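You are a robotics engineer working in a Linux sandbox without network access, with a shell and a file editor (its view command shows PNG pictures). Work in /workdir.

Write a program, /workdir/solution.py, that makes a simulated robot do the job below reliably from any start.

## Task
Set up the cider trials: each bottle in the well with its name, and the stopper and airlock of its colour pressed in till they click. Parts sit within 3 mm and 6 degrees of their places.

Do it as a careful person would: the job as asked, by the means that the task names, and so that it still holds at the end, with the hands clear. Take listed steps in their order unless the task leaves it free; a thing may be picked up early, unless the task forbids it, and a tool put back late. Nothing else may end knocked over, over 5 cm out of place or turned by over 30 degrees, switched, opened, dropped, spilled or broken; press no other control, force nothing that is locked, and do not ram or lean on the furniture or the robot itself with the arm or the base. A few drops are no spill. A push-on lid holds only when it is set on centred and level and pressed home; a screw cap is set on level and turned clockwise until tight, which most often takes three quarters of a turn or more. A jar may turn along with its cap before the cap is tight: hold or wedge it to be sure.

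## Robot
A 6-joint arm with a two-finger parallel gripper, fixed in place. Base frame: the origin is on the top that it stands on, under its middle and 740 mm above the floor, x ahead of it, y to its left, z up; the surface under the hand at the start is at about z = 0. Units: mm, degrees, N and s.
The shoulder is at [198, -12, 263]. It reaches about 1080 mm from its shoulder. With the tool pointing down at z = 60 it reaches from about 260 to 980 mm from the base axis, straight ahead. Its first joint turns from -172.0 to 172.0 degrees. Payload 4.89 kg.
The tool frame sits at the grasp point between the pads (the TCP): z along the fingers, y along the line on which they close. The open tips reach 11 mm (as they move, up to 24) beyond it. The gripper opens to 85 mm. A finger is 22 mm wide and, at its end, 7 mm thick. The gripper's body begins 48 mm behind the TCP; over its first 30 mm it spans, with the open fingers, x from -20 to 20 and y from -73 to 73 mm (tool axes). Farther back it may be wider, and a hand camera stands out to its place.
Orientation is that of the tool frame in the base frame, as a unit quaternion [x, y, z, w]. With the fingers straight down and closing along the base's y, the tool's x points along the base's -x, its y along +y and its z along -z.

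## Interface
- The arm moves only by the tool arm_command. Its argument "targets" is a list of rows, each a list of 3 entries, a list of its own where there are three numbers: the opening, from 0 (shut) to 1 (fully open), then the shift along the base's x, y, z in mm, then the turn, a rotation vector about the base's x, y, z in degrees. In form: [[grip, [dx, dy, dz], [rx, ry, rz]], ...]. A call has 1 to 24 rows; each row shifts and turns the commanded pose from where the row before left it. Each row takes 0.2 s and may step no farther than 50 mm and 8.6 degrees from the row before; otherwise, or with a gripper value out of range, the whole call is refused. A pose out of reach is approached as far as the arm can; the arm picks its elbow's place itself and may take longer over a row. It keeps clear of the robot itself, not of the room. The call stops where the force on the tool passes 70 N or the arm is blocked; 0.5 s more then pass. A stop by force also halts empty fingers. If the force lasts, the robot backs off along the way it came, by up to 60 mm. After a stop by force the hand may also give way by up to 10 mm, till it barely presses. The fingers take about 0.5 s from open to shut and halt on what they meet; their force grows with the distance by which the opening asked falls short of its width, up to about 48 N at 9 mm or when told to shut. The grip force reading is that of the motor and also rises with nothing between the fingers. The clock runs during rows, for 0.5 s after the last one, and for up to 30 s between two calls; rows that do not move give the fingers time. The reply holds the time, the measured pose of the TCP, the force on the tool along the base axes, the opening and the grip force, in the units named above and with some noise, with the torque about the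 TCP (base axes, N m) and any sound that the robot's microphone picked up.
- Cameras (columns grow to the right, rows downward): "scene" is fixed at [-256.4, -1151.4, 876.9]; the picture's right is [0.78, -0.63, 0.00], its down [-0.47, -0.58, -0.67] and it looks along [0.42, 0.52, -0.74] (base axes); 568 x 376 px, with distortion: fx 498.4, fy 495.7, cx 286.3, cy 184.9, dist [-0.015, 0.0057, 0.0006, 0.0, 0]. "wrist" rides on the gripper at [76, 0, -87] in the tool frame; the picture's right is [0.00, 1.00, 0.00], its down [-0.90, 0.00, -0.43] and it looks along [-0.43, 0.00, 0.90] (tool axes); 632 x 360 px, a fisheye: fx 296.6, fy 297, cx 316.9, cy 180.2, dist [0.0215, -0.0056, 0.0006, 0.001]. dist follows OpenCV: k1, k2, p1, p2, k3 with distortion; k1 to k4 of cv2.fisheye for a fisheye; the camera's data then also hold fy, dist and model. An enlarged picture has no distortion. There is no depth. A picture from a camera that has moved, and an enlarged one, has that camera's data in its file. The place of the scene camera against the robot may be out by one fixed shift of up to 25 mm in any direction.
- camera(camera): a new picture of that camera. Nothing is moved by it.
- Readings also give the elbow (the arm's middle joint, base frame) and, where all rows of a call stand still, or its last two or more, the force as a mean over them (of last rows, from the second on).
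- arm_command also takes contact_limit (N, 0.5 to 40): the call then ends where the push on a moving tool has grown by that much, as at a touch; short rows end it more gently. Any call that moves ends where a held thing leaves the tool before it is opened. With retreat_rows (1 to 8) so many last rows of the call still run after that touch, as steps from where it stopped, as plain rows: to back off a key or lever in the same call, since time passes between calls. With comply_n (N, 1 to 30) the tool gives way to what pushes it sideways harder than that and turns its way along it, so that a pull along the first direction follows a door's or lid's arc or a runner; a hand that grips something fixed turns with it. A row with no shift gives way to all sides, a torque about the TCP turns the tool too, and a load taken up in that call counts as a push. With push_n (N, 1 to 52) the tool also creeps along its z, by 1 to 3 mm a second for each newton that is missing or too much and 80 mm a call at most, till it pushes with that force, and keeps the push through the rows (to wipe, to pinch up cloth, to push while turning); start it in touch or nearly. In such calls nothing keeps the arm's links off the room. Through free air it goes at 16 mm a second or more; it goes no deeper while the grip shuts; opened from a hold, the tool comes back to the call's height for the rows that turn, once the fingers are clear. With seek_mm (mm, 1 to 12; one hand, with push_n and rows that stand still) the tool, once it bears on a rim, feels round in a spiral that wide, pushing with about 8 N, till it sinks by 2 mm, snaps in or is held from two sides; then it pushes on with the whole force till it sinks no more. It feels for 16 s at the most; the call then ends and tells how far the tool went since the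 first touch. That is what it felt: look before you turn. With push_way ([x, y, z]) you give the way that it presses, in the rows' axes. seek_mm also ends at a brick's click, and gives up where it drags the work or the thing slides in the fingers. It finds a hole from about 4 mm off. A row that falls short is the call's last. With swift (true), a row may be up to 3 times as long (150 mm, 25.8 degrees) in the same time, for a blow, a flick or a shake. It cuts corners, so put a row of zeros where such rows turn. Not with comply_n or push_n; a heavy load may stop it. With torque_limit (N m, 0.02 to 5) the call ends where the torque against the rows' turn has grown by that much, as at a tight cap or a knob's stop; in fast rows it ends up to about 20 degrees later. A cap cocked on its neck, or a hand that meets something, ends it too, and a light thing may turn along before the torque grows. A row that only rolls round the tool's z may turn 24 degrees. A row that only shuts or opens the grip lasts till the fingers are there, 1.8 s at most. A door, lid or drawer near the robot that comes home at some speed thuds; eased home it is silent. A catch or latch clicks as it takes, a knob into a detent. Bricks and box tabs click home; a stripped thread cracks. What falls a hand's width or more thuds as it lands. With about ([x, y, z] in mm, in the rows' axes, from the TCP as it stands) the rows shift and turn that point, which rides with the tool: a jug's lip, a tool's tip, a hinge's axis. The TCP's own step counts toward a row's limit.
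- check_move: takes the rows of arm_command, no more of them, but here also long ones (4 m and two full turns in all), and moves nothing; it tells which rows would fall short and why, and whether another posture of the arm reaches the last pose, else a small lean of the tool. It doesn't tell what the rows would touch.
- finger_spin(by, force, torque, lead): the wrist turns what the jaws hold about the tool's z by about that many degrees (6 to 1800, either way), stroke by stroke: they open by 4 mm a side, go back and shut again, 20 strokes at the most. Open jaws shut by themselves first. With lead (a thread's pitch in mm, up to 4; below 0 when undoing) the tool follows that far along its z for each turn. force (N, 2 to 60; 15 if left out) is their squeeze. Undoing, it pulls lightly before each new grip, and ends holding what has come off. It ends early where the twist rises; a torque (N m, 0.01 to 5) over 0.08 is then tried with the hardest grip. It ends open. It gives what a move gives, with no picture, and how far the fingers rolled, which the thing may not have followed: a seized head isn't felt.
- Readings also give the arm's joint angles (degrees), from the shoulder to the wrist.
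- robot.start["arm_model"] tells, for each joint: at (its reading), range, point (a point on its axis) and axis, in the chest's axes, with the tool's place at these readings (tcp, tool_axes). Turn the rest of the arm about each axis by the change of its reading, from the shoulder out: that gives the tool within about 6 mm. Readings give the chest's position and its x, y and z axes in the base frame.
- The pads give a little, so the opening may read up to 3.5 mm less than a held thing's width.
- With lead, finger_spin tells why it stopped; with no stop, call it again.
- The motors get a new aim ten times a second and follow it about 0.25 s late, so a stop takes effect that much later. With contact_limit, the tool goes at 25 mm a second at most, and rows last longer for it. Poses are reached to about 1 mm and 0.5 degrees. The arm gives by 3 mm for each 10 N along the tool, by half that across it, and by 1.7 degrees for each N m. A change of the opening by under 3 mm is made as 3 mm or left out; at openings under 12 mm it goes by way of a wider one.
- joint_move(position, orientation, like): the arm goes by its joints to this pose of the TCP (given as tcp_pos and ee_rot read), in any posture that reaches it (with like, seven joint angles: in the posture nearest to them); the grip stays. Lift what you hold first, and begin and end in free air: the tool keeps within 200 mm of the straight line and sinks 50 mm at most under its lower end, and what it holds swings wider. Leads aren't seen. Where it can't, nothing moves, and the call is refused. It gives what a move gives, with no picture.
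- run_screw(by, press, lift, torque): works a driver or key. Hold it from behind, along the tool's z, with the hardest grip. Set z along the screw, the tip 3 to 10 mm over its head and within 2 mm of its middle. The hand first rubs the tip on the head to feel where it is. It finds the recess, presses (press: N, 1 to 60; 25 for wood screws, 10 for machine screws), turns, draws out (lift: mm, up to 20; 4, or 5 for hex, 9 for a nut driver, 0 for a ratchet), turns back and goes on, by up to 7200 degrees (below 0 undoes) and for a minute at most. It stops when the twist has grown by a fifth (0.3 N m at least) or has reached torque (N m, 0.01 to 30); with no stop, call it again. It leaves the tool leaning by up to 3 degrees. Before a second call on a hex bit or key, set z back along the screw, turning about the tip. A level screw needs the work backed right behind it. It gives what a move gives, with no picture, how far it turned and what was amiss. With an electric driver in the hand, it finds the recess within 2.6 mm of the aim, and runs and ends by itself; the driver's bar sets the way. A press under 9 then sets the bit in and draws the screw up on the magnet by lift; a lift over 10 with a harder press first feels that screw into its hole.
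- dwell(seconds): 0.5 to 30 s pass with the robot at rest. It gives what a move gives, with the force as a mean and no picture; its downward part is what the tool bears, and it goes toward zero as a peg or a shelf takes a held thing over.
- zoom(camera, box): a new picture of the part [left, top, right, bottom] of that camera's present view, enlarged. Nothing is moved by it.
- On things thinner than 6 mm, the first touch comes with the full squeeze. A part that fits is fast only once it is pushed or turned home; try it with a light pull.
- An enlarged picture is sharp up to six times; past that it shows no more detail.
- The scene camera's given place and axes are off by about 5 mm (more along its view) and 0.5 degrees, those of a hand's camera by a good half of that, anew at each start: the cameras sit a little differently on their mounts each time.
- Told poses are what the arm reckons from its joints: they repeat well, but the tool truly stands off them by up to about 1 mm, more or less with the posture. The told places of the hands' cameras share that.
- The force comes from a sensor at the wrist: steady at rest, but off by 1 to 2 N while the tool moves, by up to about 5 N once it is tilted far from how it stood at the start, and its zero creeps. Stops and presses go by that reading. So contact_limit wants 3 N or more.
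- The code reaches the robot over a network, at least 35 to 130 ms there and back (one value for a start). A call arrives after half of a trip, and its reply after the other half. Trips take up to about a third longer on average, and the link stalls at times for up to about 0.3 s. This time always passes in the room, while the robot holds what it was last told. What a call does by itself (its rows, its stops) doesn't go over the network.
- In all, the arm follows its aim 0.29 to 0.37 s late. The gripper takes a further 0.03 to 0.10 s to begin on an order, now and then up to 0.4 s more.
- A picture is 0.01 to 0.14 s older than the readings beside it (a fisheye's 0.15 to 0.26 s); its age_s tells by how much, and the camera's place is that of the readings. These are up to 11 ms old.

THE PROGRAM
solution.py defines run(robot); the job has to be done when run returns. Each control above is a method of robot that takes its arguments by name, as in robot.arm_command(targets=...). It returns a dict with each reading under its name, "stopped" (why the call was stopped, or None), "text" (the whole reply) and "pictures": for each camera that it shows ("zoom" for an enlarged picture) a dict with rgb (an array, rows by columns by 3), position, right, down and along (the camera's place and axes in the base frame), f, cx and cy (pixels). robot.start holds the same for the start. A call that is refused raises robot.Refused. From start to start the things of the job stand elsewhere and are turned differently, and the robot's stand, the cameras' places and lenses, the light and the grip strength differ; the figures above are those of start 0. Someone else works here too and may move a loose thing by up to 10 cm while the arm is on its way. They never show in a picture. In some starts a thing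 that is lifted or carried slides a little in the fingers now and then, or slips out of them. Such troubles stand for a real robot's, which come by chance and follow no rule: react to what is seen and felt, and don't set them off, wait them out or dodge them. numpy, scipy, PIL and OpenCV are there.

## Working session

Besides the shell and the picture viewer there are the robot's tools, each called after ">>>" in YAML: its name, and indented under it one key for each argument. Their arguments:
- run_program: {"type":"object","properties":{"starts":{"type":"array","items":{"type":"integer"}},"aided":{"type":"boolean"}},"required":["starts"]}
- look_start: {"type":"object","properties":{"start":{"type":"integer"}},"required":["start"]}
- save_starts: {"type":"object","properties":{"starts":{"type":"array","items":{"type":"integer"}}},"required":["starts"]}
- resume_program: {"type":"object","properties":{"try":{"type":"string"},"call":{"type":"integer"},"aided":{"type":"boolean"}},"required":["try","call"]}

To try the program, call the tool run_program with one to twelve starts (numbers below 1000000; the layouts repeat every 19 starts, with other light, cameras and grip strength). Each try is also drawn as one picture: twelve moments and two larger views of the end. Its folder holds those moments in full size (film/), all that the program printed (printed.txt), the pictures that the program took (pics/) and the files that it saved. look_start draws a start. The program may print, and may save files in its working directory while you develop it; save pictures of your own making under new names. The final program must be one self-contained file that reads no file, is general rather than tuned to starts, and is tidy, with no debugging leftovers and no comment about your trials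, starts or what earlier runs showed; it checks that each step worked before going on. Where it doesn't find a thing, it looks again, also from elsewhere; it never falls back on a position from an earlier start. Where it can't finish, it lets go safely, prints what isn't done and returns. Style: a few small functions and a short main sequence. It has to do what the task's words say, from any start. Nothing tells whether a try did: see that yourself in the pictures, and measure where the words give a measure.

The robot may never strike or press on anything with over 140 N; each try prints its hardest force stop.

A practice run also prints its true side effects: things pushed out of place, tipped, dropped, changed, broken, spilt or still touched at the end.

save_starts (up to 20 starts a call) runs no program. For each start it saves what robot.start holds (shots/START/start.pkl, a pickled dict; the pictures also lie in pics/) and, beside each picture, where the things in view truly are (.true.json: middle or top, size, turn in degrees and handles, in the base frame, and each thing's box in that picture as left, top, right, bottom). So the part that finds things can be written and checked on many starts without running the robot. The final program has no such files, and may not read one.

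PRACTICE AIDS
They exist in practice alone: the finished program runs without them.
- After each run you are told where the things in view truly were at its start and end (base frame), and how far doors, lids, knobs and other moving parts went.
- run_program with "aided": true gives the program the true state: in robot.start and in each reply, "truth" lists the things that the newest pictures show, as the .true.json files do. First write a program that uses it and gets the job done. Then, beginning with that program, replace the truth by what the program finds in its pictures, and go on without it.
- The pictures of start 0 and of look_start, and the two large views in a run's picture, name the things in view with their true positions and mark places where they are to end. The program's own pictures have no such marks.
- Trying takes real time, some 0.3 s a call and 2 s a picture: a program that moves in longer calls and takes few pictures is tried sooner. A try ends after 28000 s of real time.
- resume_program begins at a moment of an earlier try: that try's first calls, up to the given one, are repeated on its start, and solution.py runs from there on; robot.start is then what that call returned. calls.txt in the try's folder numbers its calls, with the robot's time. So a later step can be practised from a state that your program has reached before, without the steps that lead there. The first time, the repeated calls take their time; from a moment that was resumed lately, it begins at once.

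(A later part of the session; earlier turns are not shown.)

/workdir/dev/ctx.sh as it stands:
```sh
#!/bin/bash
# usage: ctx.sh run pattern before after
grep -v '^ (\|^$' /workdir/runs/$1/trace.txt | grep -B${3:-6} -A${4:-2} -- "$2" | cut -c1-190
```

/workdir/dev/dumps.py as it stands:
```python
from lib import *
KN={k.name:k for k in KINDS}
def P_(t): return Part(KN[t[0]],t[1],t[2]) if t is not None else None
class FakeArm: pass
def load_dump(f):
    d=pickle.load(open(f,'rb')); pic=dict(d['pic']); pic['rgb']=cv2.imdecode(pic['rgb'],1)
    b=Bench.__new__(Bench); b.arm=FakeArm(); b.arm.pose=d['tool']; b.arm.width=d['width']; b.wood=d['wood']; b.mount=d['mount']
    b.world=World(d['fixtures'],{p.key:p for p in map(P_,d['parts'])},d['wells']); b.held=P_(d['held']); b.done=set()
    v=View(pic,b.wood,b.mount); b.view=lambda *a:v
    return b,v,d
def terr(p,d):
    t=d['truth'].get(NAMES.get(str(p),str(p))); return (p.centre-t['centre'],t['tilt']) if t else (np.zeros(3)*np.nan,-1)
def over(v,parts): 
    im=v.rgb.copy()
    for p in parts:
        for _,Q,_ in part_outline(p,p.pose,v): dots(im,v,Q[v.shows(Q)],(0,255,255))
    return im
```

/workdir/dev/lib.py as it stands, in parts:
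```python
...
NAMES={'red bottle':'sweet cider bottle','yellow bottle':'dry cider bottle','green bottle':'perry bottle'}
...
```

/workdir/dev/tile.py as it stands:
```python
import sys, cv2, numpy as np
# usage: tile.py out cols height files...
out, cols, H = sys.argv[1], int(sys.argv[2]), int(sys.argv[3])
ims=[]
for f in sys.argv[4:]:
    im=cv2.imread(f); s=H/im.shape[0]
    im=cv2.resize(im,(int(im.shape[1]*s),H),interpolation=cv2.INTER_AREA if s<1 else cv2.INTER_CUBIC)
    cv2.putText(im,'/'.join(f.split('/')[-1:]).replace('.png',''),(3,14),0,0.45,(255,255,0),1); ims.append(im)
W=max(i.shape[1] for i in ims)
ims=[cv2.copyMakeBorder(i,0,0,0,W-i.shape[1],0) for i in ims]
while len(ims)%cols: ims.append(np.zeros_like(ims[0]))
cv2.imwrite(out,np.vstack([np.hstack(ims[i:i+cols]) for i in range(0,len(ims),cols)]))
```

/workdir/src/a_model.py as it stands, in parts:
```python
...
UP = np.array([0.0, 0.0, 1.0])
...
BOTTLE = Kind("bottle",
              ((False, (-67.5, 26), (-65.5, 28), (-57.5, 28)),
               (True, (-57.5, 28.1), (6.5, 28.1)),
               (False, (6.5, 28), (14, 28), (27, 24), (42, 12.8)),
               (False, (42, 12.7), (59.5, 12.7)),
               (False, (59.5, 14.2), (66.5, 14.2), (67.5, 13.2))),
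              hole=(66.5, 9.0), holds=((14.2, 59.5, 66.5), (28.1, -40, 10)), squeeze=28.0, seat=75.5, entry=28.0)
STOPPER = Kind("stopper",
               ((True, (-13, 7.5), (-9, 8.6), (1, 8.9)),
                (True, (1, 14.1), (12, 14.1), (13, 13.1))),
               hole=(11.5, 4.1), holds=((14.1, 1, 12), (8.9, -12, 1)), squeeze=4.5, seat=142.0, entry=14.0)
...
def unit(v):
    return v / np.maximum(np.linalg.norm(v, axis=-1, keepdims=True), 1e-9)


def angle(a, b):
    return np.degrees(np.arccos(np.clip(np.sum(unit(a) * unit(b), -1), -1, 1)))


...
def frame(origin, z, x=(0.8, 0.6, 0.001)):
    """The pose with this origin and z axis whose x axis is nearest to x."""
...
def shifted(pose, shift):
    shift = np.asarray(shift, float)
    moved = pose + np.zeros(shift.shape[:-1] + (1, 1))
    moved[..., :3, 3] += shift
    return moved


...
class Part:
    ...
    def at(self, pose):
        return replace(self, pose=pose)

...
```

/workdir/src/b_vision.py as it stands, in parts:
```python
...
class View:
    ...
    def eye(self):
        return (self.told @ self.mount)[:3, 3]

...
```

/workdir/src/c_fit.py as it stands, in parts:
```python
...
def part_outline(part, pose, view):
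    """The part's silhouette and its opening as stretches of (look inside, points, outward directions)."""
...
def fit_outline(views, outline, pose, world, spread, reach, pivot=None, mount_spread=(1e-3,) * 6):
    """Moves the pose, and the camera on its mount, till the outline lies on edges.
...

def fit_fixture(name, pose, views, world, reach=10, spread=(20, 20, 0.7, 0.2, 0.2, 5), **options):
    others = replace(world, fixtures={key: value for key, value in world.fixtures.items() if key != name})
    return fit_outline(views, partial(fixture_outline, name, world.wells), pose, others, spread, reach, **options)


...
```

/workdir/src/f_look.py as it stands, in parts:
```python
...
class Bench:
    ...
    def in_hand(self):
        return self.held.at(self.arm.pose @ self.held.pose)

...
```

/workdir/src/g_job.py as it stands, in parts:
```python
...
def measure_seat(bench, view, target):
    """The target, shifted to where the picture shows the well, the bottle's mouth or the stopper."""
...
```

View /workdir/dev/t.png

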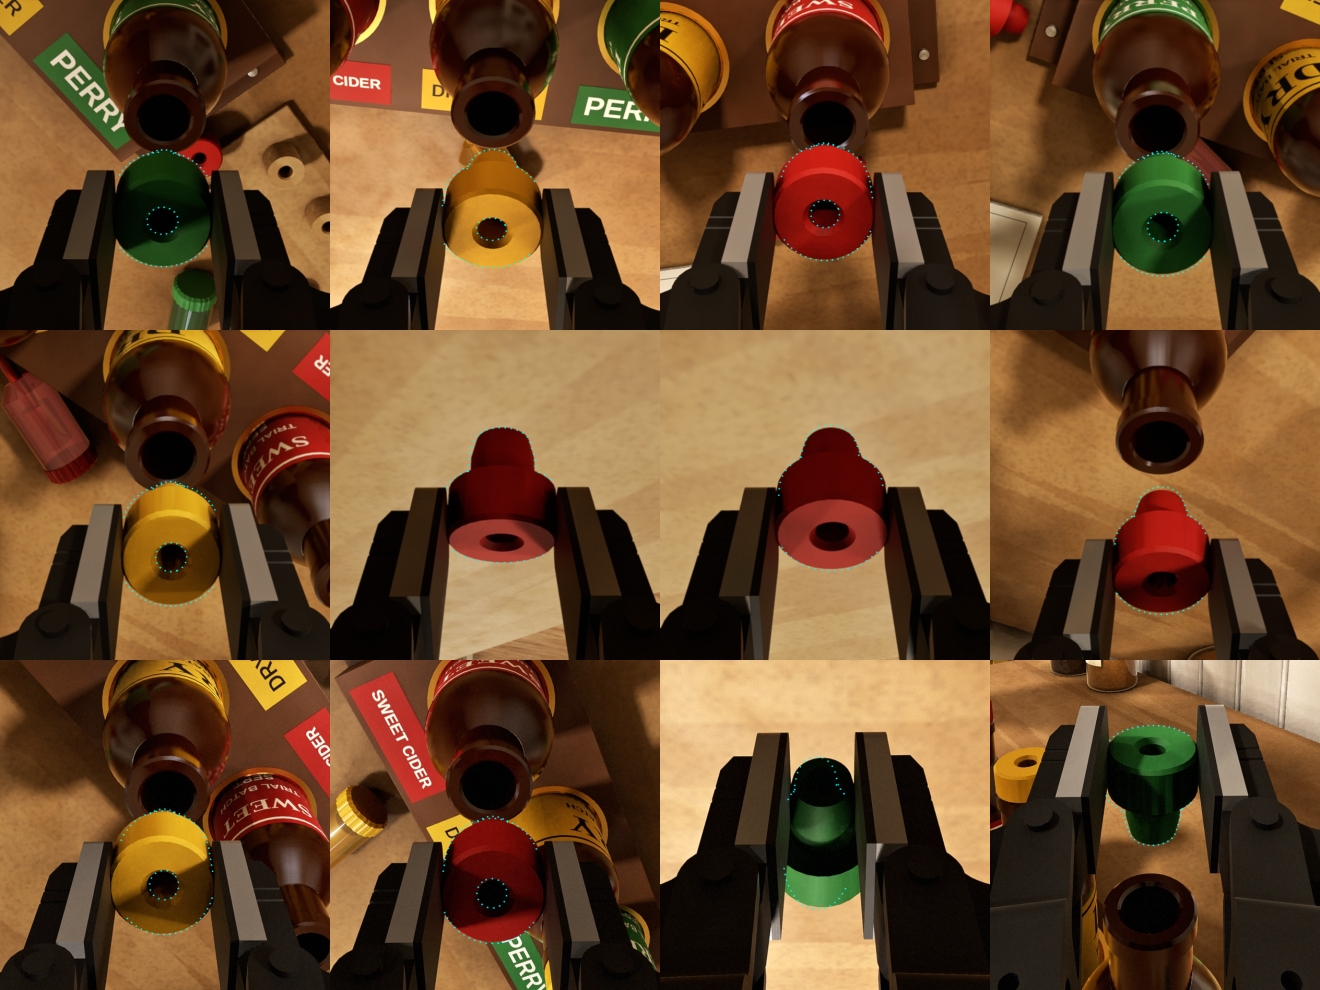

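```bash
cd /workdir && python3 - <<'E'
import re
p='src/c_fit.py'; s=open(p).read()
s=s.replace('''def fit_fixture(''','''def pinched_outline(part, tool, squash, pose, view):
    """The outline of a part that the jaws have made narrower by this ratio."""
    axes = frame(pose[:3, 3], tool[:3, 2], tool[:3, 0])
    return part_outline(part, axes @ np.diag([squash ** -BULGE, squash, squash ** -BULGE, 1]) @ np.linalg.inv(axes) @ pose, view)


def fit_fixture(''')
open(p,'w').write(s)
E
cat > dev/t_aim.py <<'E'
from dumps import *
import lib
D=[]
for f in sorted(glob.glob('runs/01[4-9]*/d*_held.pkl')+glob.glob('runs/02*/d*_held.pkl')):
    b,v,d=load_dump(f); part=b.in_hand(); home=b.world.home(*part.key)
    if np.linalg.norm((part.centre-home.centre)[:2])>12 or part.kind.name!=sys.argv[1]: continue
    if np.isnan(terr(part,d)[0][0]): continue
    if part.kind is BOTTLE: seat=np.zeros(3)*np.nan
    else: seat=d['truth'][NAMES[f'{part.colour} bottle']]['centre']
    D.append((f,b,v,d,home,np.array(seat)))
def ev(a):
    spread,bulge,extra,verbose=a; E=[]; lib.BULGE=bulge
    for f,b,v,d,home,seat in D:
        tool=b.arm.pose; part=b.in_hand(); sq=min((d['width']+extra)/28.2,1) if part.kind is STOPPER else 1
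        pose,sup=fit_outline([v],partial(pinched_outline,part,tool,sq),part.pose,b.world,spread,6,tool@shifted(np.eye(4),(0,0,12)))
        e=terr(part.at(pose),d)[0]; t=measure_seat(b,v,home); es=(t.centre-seat)*(1,1,0); rel=(e-es)
        fw=unit((v.eye-part.centre)*(1,1,0)); r=np.array([rel@fw,rel@np.cross(UP,fw),e[2]]); r0=terr(part,d)[0]-es
        E.append(r)
        if verbose: print(f[5:],f'{sup:.2f} phi{angle(b.held.axis,-UP):.0f}',r,'unfitted',np.array([r0@fw,r0@np.cross(UP,fw),r0[2]]),'tilt',round(angle(pose[:3,2],UP),1),terr(part,d)[1])
    E=np.array(E); return f'{a} mean{np.nanmean(E,0)} sd{np.nanstd(E,0)} max{np.nanmax(np.hypot(E[:,0],E[:,1])):.2f}'
from multiprocessing import Pool
print(D[0][3]['truth']['perry bottle'])
print(ev(((1,.3,1,1,4,1),.2,0,True)))
if len(sys.argv)>2:
  for r in Pool(2).map(ev,eval(sys.argv[2])): print(r)
E
export PYTHONPATH=dev:$PYTHONPATH OPENBLAS_NUM_THREADS=1; python3 dev/t_aim.py stopper "[(s,b,e,False) for s in ((2,.5,2,1,4,1),(1,.3,.6,.5,2,.5),(.5,.2,.3,.3,1,.3)) for b,e in ((0,0),(.2,0),(.35,0),(.2,.7))]"
```

```text
{'name': 'perry bottle', 'centre': [256.0, -590.0, 76.0], 'size': [56.0, 56.0, 135.0], 'yaw': 65.0, 'tilt': 0, 'foot_top_z': [8.0, 143.0]}
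014_start1/d102_held.pkl 0.86 phi0 [ 0.55 -1.    1.26] unfitted [ 2.28 -0.93  0.48] tilt 1.9 0
014_start1/d130_held.pkl 0.76 phi10 [0.53 0.84 0.76] unfitted [0.43 1.69 0.81] tilt 1.1 1
014_start1/d158_held.pkl 0.82 phi0 [-0.03 -0.55  0.76] unfitted [-1.84 -1.06  1.42] tilt 0.7 1
016_start0/d095_held.pkl 0.83 phi0 [0.45 0.52 0.22] unfitted [0.43 0.29 0.68] tilt 1.5 0
016_start0/d124_held.pkl 0.85 phi0 [0.88 0.02 0.09] unfitted [1.31 0.43 0.69] tilt 1.3 0
016_start0/d192_held.pkl 0.82 phi20 [-0.61  0.22 -0.25] unfitted [-1.09  0.64  0.87] tilt 0.9 1
016_start13/d113_held.pkl 0.75 phi0 [-0.96 -0.8  -0.19] unfitted [-3.53 -1.44  1.48] tilt 1.1 1
016_start13/d139_held.pkl 0.72 phi0 [1.26 0.72 0.98] unfitted [2.48 1.34 0.78] tilt 1.7 1
016_start13/d197_held.pkl 0.72 phi100 [0.21 0.38 0.19] unfitted [ 0.56 -0.2   0.39] tilt 1.4 1
016_start16/d119_held.pkl 0.83 phi0 [1.09 0.31 0.84] unfitted [1.16 0.9  0.94] tilt 0.9 0
016_start16/d145_held.pkl 0.79 phi0 [ 1.01 -1.37  0.1 ] unfitted [ 1.06 -1.93  0.57] tilt 0.9 0
016_start16/d173_held.pkl 0.84 phi0 [ 0.61  0.3  -0.07] unfitted [1.14 1.1  0.16] tilt 1.6 1
016_start2/d150_held.pkl 0.81 phi0 [-0.35  0.92  0.13] unfitted [ 0.43  1.08 -0.06] tilt 2.0 0
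016_start2/d193_held.pkl 0.46 phi0 [-0.98 -2.17 -0.95] unfitted [-1.86 -2.94  0.04] tilt 1.3 0
016_start2/d226_held.pkl 0.85 phi0 [0.42 0.33 0.07] unfitted [-0.86  0.58  0.47] tilt 0.3 0
016_start3/d119_held.pkl 0.83 phi0 [1.03 0.   0.54] unfitted [0.51 0.76 1.5 ] tilt 1.1 0
016_start3/d142_held.pkl 0.85 phi0 [ 0.58 -0.13  0.4 ] unfitted [0.2  0.16 1.09] tilt 0.8 0
016_start3/d173_held.pkl 0.66 phi70 [-2.54 -0.65  0.33] unfitted [-2.28 -0.16  0.9 ] tilt 1.1 2
016_start3/d218_held.pkl 0.76 phi70 [-2.04  0.28  0.63] unfitted [-1.47  0.94  1.81] tilt 1.1 2
016_start4/d114_held.pkl 0.52 phi0 [ 1.29 -1.41  1.39] unfitted [ 1.57 -2.25  1.69] tilt 1.2 1
016_start4/d158_held.pkl 0.72 phi0 [ 0.66 -0.47  0.5 ] unfitted [ 0.73 -1.45  1.26] tilt 1.2 0
016_start4/d259_held.pkl 0.76 phi90 [0.43 1.01 1.09] unfitted [1.06 1.95 2.17] tilt 1.4 2
((1, 0.3, 1, 1, 4, 1), 0.2, 0, True) mean[ 0.16 -0.12  0.4 ] sd[1.   0.82 0.54] max2.62
((2, 0.5, 2, 1, 4, 1), 0, 0, False) mean[ 0.71 -0.06  1.12] sd[0.99 0.62 0.59] max2.29
((2, 0.5, 2, 1, 4, 1), 0.2, 0, False) mean[ 0.01 -0.07  0.19] sd[0.96 0.59 0.58] max2.79
((2, 0.5, 2, 1, 4, 1), 0.35, 0, False) mean[-0.54 -0.07 -0.52] sd[0.98 0.59 0.72] max3.20
((2, 0.5, 2, 1, 4, 1), 0.2, 0.7, False) mean[-0.12 -0.07  0.13] sd[1.01 0.59 0.54] max3.10
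((1, 0.3, 0.6, 0.5, 2, 0.5), 0, 0, False) mean[ 0.46 -0.13  0.82] sd[0.88 0.95 0.46] max2.74
((1, 0.3, 0.6, 0.5, 2, 0.5), 0.2, 0, False) mean[ 0.36 -0.13  0.61] sd[0.94 0.93 0.46] max2.65
((1, 0.3, 0.6, 0.5, 2, 0.5), 0.35, 0, False) mean[ 0.3  -0.14  0.46] sd[0.98 0.96 0.48] max2.66
((1, 0.3, 0.6, 0.5, 2, 0.5), 0.2, 0.7, False) mean[ 0.33 -0.13  0.62] sd[0.94 0.96 0.47] max2.72
((0.5, 0.2, 0.3, 0.3, 1, 0.3), 0, 0, False) mean[ 0.28 -0.11  0.84] sd[1.12 1.16 0.48] max3.21
((0.5, 0.2, 0.3, 0.3, 1, 0.3), 0.2, 0, False) mean[ 0.29 -0.12  0.76] sd[1.17 1.16 0.48] max3.26
((0.5, 0.2, 0.3, 0.3, 1, 0.3), 0.35, 0, False) mean[ 0.29 -0.12  0.72] sd[1.2  1.18 0.5 ] max3.31
((0.5, 0.2, 0.3, 0.3, 1, 0.3), 0.2, 0.7, False) mean[ 0.28 -0.1   0.77] sd[1.13 1.17 0.49] max3.24
```

```bash
cd /workdir && export PYTHONPATH=dev:$PYTHONPATH OPENBLAS_NUM_THREADS=1; sed -i 's/print(ev(((1,.3,1,1,4,1),.2,0,True)))/print(ev(((2,2,1.5,1,4,1),.2,0,True)))/; s/phi{angle(b.held.axis,-UP):.0f}/phi{angle(b.held.axis,-UP)*np.sign(-b.held.axis[0]):.0f}/; /^print(D\[0\]/d' dev/t_aim.py; python3 dev/t_aim.py stopper "[(s,b,e,False) for s in ((2,2,1,1,4,1),(2,2,1,.5,2,.5),(1,2,.5,.5,2,.5)) for b,e in ((.1,0),(.2,0))]" | tail -7;  python3 dev/t_aim.py airlock "[(s,0,0,False) for s in ((2,.5,2,1,4,1),(2,2,1,1,4,1),(2,2,.5,.5,4,.5),(2,2,.25,.3,4,.3),(2,2,.1,.3,4,.3))]"
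```

```text
((2, 2, 1.5, 1, 4, 1), 0.2, 0, True) mean[ 0.17 -0.06  0.35] sd[0.89 0.54 0.47] max2.66
((2, 2, 1, 1, 4, 1), 0.1, 0, False) mean[ 0.51 -0.05  0.75] sd[0.84 0.53 0.43] max2.27
((2, 2, 1, 1, 4, 1), 0.2, 0, False) mean[ 0.29 -0.06  0.48] sd[0.84 0.53 0.42] max2.47
((2, 2, 1, 0.5, 2, 0.5), 0.1, 0, False) mean[ 0.51 -0.05  0.75] sd[0.85 0.53 0.42] max2.31
((2, 2, 1, 0.5, 2, 0.5), 0.2, 0, False) mean[ 0.31 -0.06  0.48] sd[0.85 0.54 0.41] max2.48
((1, 2, 0.5, 0.5, 2, 0.5), 0.1, 0, False) mean[ 0.49 -0.05  0.74] sd[0.87 0.54 0.45] max2.30
((1, 2, 0.5, 0.5, 2, 0.5), 0.2, 0, False) mean[ 0.43 -0.05  0.64] sd[0.9  0.54 0.44] max2.42
014_start1/d189_held.pkl 0.84 phi70 [-1.09 -0.17  0.11] unfitted [-1.25 -0.92 -0.87] tilt 0.2 1
014_start1/d217_held.pkl 0.78 phi80 [-1.78  0.6  -0.15] unfitted [-0.9   0.14  0.62] tilt 2.5 0
014_start1/d247_held.pkl 0.74 phi70 [-0.38 -0.02 -0.09] unfitted [ 0.38 -0.72 -0.43] tilt 1.0 1
016_start0/d219_held.pkl 0.81 phi-90 [ 0.81 -1.01  0.05] unfitted [-0.25  0.02  0.45] tilt 0.2 0
016_start0/d269_held.pkl 0.80 phi50 [ 0.66 -0.69 -0.56] unfitted [ 1.77 -1.89 -0.77] tilt 0.4 2
016_start13/d216_held.pkl 0.80 phi50 [ 1.23 -0.69  0.39] unfitted [ 1.63 -0.09  0.61] tilt 3.9 5
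016_start13/d255_held.pkl 0.79 phi70 [-0.96  0.37 -0.74] unfitted [-1.21  1.72  1.03] tilt 1.1 1
016_start13/d301_held.pkl 0.70 phi110 [-0.6   0.5  -1.31] unfitted [-1.27 -1.12 -1.33] tilt 1.3 0
016_start16/d195_held.pkl 0.86 phi-90 [ 0.12 -0.61 -0.03] unfitted [-0.95  0.65  1.1 ] tilt 0.1 1
016_start16/d224_held.pkl 0.83 phi-100 [-0.13  0.09 -0.15] unfitted [-1.32  1.31 -1.42] tilt 1.4 1
016_start16/d252_held.pkl 0.77 phi80 [-1.73 -0.47 -1.06] unfitted [-2.22 -0.24 -0.93] tilt 0.8 1
016_start2/d245_held.pkl 0.82 phi-90 [0.65 0.45 0.03] unfitted [-0.22 -0.33  0.84] tilt 0.2 0
016_start2/d274_held.pkl 0.71 phi40 [5.82 0.14 2.18] unfitted [5.02 1.23 4.22] tilt 4.8 9
016_start2/d280_held.pkl 0.86 phi48 [-3.7  -0.59 -2.13] unfitted [-4.39 -0.74 -2.37] tilt 0.1 1
016_start2/d328_held.pkl 0.84 phi70 [ 0.02 -0.09 -0.27] unfitted [ 1.69 -0.02  5.51] tilt 4.0 0
016_start3/d271_held.pkl 0.84 phi70 [-1.84 -0.3  -0.05] unfitted [-1.66  0.47 -0.35] tilt 0.3 1
016_start3/d295_held.pkl 0.82 phi70 [-1.39 -0.82 -0.61] unfitted [-1.64  0.41 -1.51] tilt 0.7 1
016_start4/d287_held.pkl 0.86 phi60 [-1.96  0.22 -0.13] unfitted [-2.48  0.42  1.58] tilt 0.1 1
016_start4/d314_held.pkl 0.81 phi60 [-0.86 -0.15 -0.56] unfitted [-0.51 -0.52 -1.19] tilt 0.7 1
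016_start4/d371_held.pkl 0.71 phi50 [-0.66  0.22 -0.81] unfitted [-1.09 -0.55 -0.04] tilt 0.7 1
((2, 2, 1.5, 1, 4, 1), 0.2, 0, True) mean[-0.39 -0.15 -0.29] sd[1.83 0.47 0.8 ] max5.82
((2, 0.5, 2, 1, 4, 1), 0, 0, False) mean[-0.65 -0.09 -0.32] sd[1.85 0.49 0.76] max5.55
((2, 2, 1, 1, 4, 1), 0, 0, False) mean[-0.29 -0.15 -0.29] sd[1.97 0.47 0.86] max6.22
((2, 2, 0.5, 0.5, 4, 0.5), 0, 0, False) mean[-0.23 -0.1  -0.33] sd[2.18 0.52 0.89] max6.70
((2, 2, 0.25, 0.3, 4, 0.3), 0, 0, False) mean[-0.22 -0.11 -0.34] sd[2.25 0.54 0.87] max6.89
((2, 2, 0.1, 0.3, 4, 0.3), 0, 0, False) mean[-0.23 -0.1  -0.34] sd[2.27 0.55 0.88] max6.93
```

```bash
cd /workdir && export PYTHONPATH=dev:$PYTHONPATH OPENBLAS_NUM_THREADS=1; sed -i "s/'unfitted',np.array(\[r0@fw,r0@np.cross(UP,fw),r0\[2\]\])/'part',np.array([e@fw,terr(part,d)[0]@fw]),'seat',np.array([es@fw,(home.centre-seat)@fw])/" dev/t_aim.py; python3 dev/t_aim.py airlock; python3 dev/t_aim.py stopper | grep -v phi0; dev/ctx.sh 016_start2 '^\[274' 6 16; python3 dev/tile.py dev/t.png 3 450 runs/016_start2/v274_held.jpg runs/016_start2/v280_held.jpg runs/016_start3/v271_held.jpg runs/016_start16/v195_held.jpg runs/016_start13/v301_held.jpg runs/016_start4/v287_held.jpg
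```

```text
014_start1/d189_held.pkl 0.84 phi70 [-1.09 -0.17  0.11] part [-0.35 -0.51] seat [ 0.74 -1.55] tilt 0.2 1
014_start1/d217_held.pkl 0.78 phi80 [-1.78  0.6  -0.15] part [-1.07 -0.19] seat [ 0.71 -1.4 ] tilt 2.5 0
014_start1/d247_held.pkl 0.74 phi70 [-0.38 -0.02 -0.09] part [-0.12  0.64] seat [ 0.26 -1.22] tilt 1.0 1
016_start0/d219_held.pkl 0.81 phi-90 [ 0.81 -1.01  0.05] part [ 0.44 -0.63] seat [-0.37  1.23] tilt 0.2 0
016_start0/d269_held.pkl 0.80 phi50 [ 0.66 -0.69 -0.56] part [0.54 1.65] seat [-0.13 -0.87] tilt 0.4 2
016_start13/d216_held.pkl 0.80 phi50 [ 1.23 -0.69  0.39] part [-0.15  0.25] seat [-1.38 -0.77] tilt 3.9 5
016_start13/d255_held.pkl 0.79 phi70 [-0.96  0.37 -0.74] part [ 0.23 -0.02] seat [1.19 0.19] tilt 1.1 1
016_start13/d301_held.pkl 0.70 phi110 [-0.6   0.5  -1.31] part [0.78 0.11] seat [1.38 0.88] tilt 1.3 0
016_start16/d195_held.pkl 0.86 phi-90 [ 0.12 -0.61 -0.03] part [1.45 0.38] seat [1.33 2.6 ] tilt 0.1 1
016_start16/d224_held.pkl 0.83 phi-100 [-0.13  0.09 -0.15] part [1.25 0.06] seat [1.38 2.84] tilt 1.4 1
016_start16/d252_held.pkl 0.77 phi80 [-1.73 -0.47 -1.06] part [2.12 1.63] seat [3.85 2.44] tilt 0.8 1
016_start2/d245_held.pkl 0.82 phi-90 [0.65 0.45 0.03] part [1.21 0.34] seat [0.56 1.52] tilt 0.2 0
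016_start2/d274_held.pkl 0.71 phi40 [5.82 0.14 2.18] part [5.99 5.19] seat [ 0.17 -1.69] tilt 4.8 9
016_start2/d280_held.pkl 0.86 phi48 [-3.7  -0.59 -2.13] part [-3.54 -4.24] seat [ 0.16 -0.58] tilt 0.1 1
016_start2/d328_held.pkl 0.84 phi70 [ 0.02 -0.09 -0.27] part [2.59 4.25] seat [2.57 0.93] tilt 4.0 0
016_start3/d271_held.pkl 0.84 phi70 [-1.84 -0.3  -0.05] part [-0.04  0.13] seat [1.79 1.93] tilt 0.3 1
016_start3/d295_held.pkl 0.82 phi70 [-1.39 -0.82 -0.61] part [0.53 0.28] seat [1.92 1.47] tilt 0.7 1
016_start4/d287_held.pkl 0.86 phi60 [-1.96  0.22 -0.13] part [-0.55 -1.08] seat [1.4  1.12] tilt 0.1 1
016_start4/d314_held.pkl 0.81 phi60 [-0.86 -0.15 -0.56] part [1.48 1.83] seat [2.35 1.88] tilt 0.7 1
016_start4/d371_held.pkl 0.71 phi50 [-0.66  0.22 -0.81] part [0.52 0.09] seat [ 1.18 -0.08] tilt 0.7 1
((2, 2, 1.5, 1, 4, 1), 0.2, 0, True) mean[-0.39 -0.15 -0.29] sd[1.83 0.47 0.8 ] max5.82
014_start1/d102_held.pkl 0.86 phi-0 [ 0.46 -1.02  1.13] part [-0.7   1.12] seat [-1.16 -2.06] tilt 1.4 0
014_start1/d130_held.pkl 0.77 phi10 [0.73 0.36 0.93] part [ 0.02 -0.27] seat [-0.71 -1.17] tilt 0.8 1
016_start0/d095_held.pkl 0.85 phi-0 [0.45 0.68 0.21] part [1.86 1.83] seat [1.41 1.09] tilt 1.9 0
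016_start0/d192_held.pkl 0.80 phi20 [-0.75 -0.05 -0.41] part [ 0.18 -0.17] seat [0.93 1.61] tilt 1.0 1
016_start13/d139_held.pkl 0.69 phi-0 [1.05 0.18 0.72] part [-0.08  1.36] seat [-1.13 -2.13] tilt 0.8 1
016_start13/d197_held.pkl 0.65 phi-100 [0.07 0.73 0.18] part [0.75 1.23] seat [0.68 2.05] tilt 0.3 1
016_start16/d145_held.pkl 0.81 phi-0 [ 0.9  -1.11 -0.01] part [-0.3  -0.14] seat [-1.2  -1.97] tilt 0.5 0
016_start2/d150_held.pkl 0.81 phi-0 [-0.36  0.85  0.12] part [0.14 0.94] seat [ 0.5  -0.65] tilt 1.8 0
016_start2/d193_held.pkl 0.70 phi-0 [-0.47 -0.53 -0.56] part [ 0.4  -0.99] seat [0.87 0.23] tilt 0.9 0
016_start2/d226_held.pkl 0.85 phi-0 [0.73 0.24 0.47] part [ 1.43 -0.16] seat [0.7  0.65] tilt 0.8 0
016_start3/d173_held.pkl 0.68 phi70 [-2.46 -1.    0.22] part [0.54 0.75] seat [3.01 2.14] tilt 0.2 2
016_start3/d218_held.pkl 0.78 phi70 [-1.81 -0.06  0.42] part [0.35 0.69] seat [2.16 1.25] tilt 0.2 2
016_start4/d114_held.pkl 0.68 phi-0 [0.82 0.1  0.57] part [0.92 1.68] seat [ 0.1  -1.04] tilt 1.1 1
016_start4/d158_held.pkl 0.76 phi-0 [0.56 0.49 0.29] part [1.2  1.37] seat [ 0.64 -0.37] tilt 0.5 0
016_start4/d259_held.pkl 0.78 phi-90 [-0.04  0.3   0.56] part [-0.65  0.45] seat [-0.61  0.22] tilt 0.3 2
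((2, 2, 1.5, 1, 4, 1), 0.2, 0, True) mean[ 0.17 -0.06  0.35] sd[0.89 0.54 0.47] max2.66
[263 530s] find_part yellow airlock 0.81 err[ 1.3 -1.2  0.1] tilt88/89 
[263 530s] best_transfer yellow airlock c32 w31+16 phi40 tilt48 
[266 537s] sight_part yellow airlock moved[-0.7  0.1  0.6] sup0.92 err[ 0.6 -1.1  0.7] tilt89/89 
[270 544s]     cmd {'contact_limit': 8.0} [-13.5, -493.7, 29.9] F [0.3, -1.1, -1.8] w 48.3 0.0   
[272 547s] pick w32.0 g40.6 F[ 0.3 -0.9 -1.7] 
[273 551s] hover c11 
[274 551s]   held [-2.3  0.3 11.2 -0.2  8.4 -0.2] sup0.83 w31.7 g41.1  err[-0.6 -3.7 -2.9] tilt9/9
[274 551s] measure_seat [-0.9  2.   0. ] sup0.83 
[276 556s]     cmd {'contact_limit': 8.0} [208.5, -374.8, 211.5] F [0.0, 0.1, 3.4] w 31.7 41.2  stopped in row 2: TOUCH 
[277 573s]     cmd {'push_n': 14, 'seek_mm': 5, 'push_way': [0, 0, -1]} [212.4, -376.3, 212.1] F [-1.9, 1.7, 10.2] w 31.7 41.2   the tool went since the first touch: [4.1, -1.7, 0.7]
[277 573s] enter False left[ 4.4 -1.7 16.5] F[-0.4  0.8  9.8] 
[279 577s] hover c12 
[280 577s]   held [ 0.4 -0.1 -1.   0.2  0.4 -0.1] sup0.87 w31.7 g41.2  err[-0.5 -3.3 -2. ] tilt0/1
[280 577s] measure_seat [-0.5  1.   0. ] sup0.82 
[282 580s]     cmd {'contact_limit': 8.0} [214.2, -378.7, 211.7] F [-0.7, 0.6, 3.1] w 31.7 41.1  stopped in row 2: TOUCH 
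[283 590s]     cmd {'push_n': 14, 'seek_mm': 5, 'push_way': [0, 0, -1]} [213.2, -381.1, 194.2] F [-0.9, 1.6, 4.0] w 31.7 41.1  stopped in row 3: it sank and bears again, or is held from two 
[283 590s] enter True left[-1.2 -3.  -0.9] F[-1.1  1.   9.2] 
[290 598s]     cmd {} [213.0, -380.8, 192.3] F [-2.4, 2.9, 26.5] w 31.7 41.3 snap  
[293 603s] insert True 
[294 603s] sight_part yellow airlock moved[-1.1  0.  -0.2] sup0.70 err[-0.3 -1.9 -0.2] tilt0/0 
[294 603s] install yellow airlock done=True
[299 610s] find_part red airlock 0.88 err[ 0.5 -1.6  0.6] tilt89/89 
[299 610s] best_transfer red airlock c39 w31+16 phi70 tilt21 
[302 619s] sight_part red airlock moved[ 0.7 -0.4  0.1] sup0.92 err[ 1.2 -2.   0.7] tilt89/89 
```

View /workdir/dev/t.png

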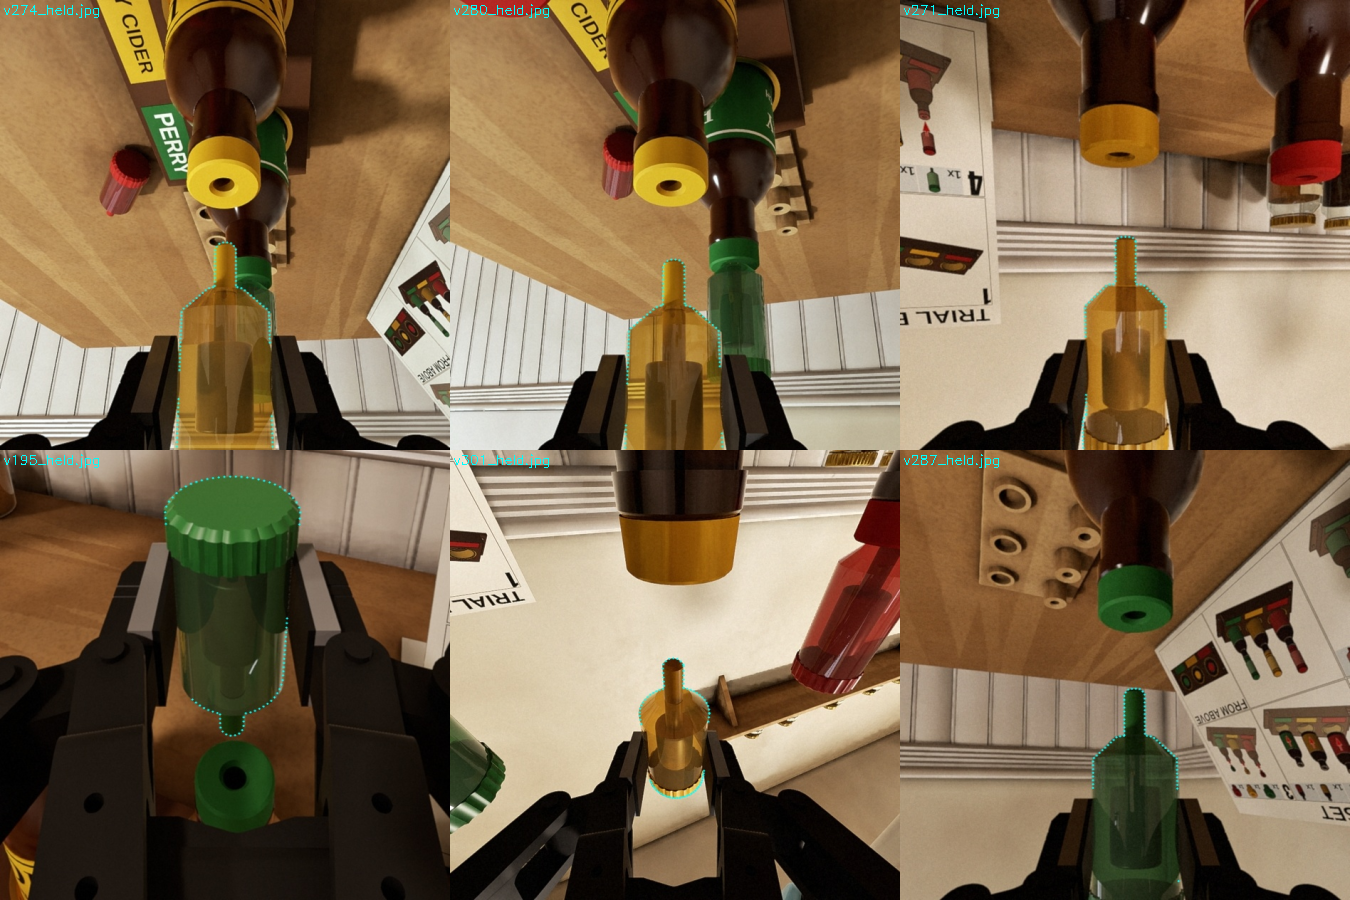

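```bash
cd /workdir && export PYTHONPATH=dev:$PYTHONPATH OPENBLAS_NUM_THREADS=1; cp src/a_model.py /tmp/a0.py; for r in 14.2 14.3; do sed "s/(True, (1, 14.1), (12, 14.1), (13, 13.1))/(True, (1, $r), (12, $r), (13, $r-1))/; s/(False, (59.5, 14.2), (66.5, 14.2), (67.5, 13.2))/(False, (59.5, $r+.1), (66.5, $r+.1), (67.5, $r-.9))/" /tmp/a0.py > src/a_model.py; echo $r; python3 dev/t_aim.py airlock | cut -c1-64 | awk '{printf "%s %s %s %s | ", $3,$4,$5,$6}'; echo;  python3 dev/t_aim.py stopper | grep "phi70\|mean"; done; cp /tmp/a0.py src/a_model.py
```

```text
14.2
phi70 [-0.9 -0.17 0.11] | phi80 [-1.55 0.6 -0.15] | phi70 [-0.16 -0.01 -0.09] | phi-90 [ 0.81 -0.95 | phi50 [ 0.75 -0.69 | phi50 [ 1.19 -0.65 | phi70 [-0.84 0.39 -0.74] | phi110 [-0.3 0.5 -1.31] | phi-90 [ 0. -0.55 | phi-100 [-0.16 0.16 -0.15] | phi80 [-1.43 -0.48 -1.06] | phi-90 [0.65 0.44 0.03] | phi40 [5.88 0.13 2.18] | phi48 [-3.66 -0.62 -2.13] | phi70 [ 0.22 -0.12 | phi70 [-1.64 -0.31 -0.05] | phi70 [-1.1 -0.83 -0.61] | phi60 [-1.81 0.21 -0.13] | phi60 [-0.7 -0.18 -0.56] | phi50 [-0.54 0.2 -0.81] | 1.5, 1, 4, 1), | 
016_start3/d173_held.pkl 0.68 phi70 [-2.61 -1.04  0.2 ] part [0.5  0.75] seat [3.11 2.14] tilt 0.2 2
016_start3/d218_held.pkl 0.79 phi70 [-1.92 -0.07  0.44] part [0.3  0.69] seat [2.23 1.25] tilt 0.1 2
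((2, 2, 1.5, 1, 4, 1), 0.2, 0, True) mean[ 0.   -0.05  0.17] sd[0.88 0.54 0.46] max2.80
14.3
phi70 [-0.64 -0.17 0.11] | phi80 [-1.28 0.61 -0.15] | phi70 [ 0.06 -0.01 | phi-90 [ 0.77 -0.88 | phi50 [ 0.85 -0.7 | phi50 [ 1.24 -0.64 | phi70 [-0.57 0.39 -0.74] | phi110 [-0.13 0.49 -1.31] | phi-90 [-0.04 -0.51 -0.03] | phi-100 [-0.18 0.2 -0.15] | phi80 [-1.16 -0.46 -1.06] | phi-90 [0.61 0.42 0.03] | phi40 [5.96 0.14 2.18] | phi48 [-3.55 -0.61 -2.13] | phi70 [ 0.46 -0.13 | phi70 [-1.4 -0.31 -0.05] | phi70 [-0.89 -0.83 -0.61] | phi60 [-1.62 0.18 -0.13] | phi60 [-0.57 -0.18 -0.56] | phi50 [-0.47 0.24 -0.81] | 1.5, 1, 4, 1), | 
016_start3/d173_held.pkl 0.70 phi70 [-2.61 -0.98  0.19] part [0.5  0.75] seat [3.11 2.14] tilt 0.2 2
016_start3/d218_held.pkl 0.79 phi70 [-1.78 -0.06  0.45] part [0.24 0.69] seat [2.02 1.25] tilt 0.2 2
((2, 2, 1.5, 1, 4, 1), 0.2, 0, True) mean[-0.12 -0.04 -0.01] sd[0.82 0.53 0.47] max2.79
```

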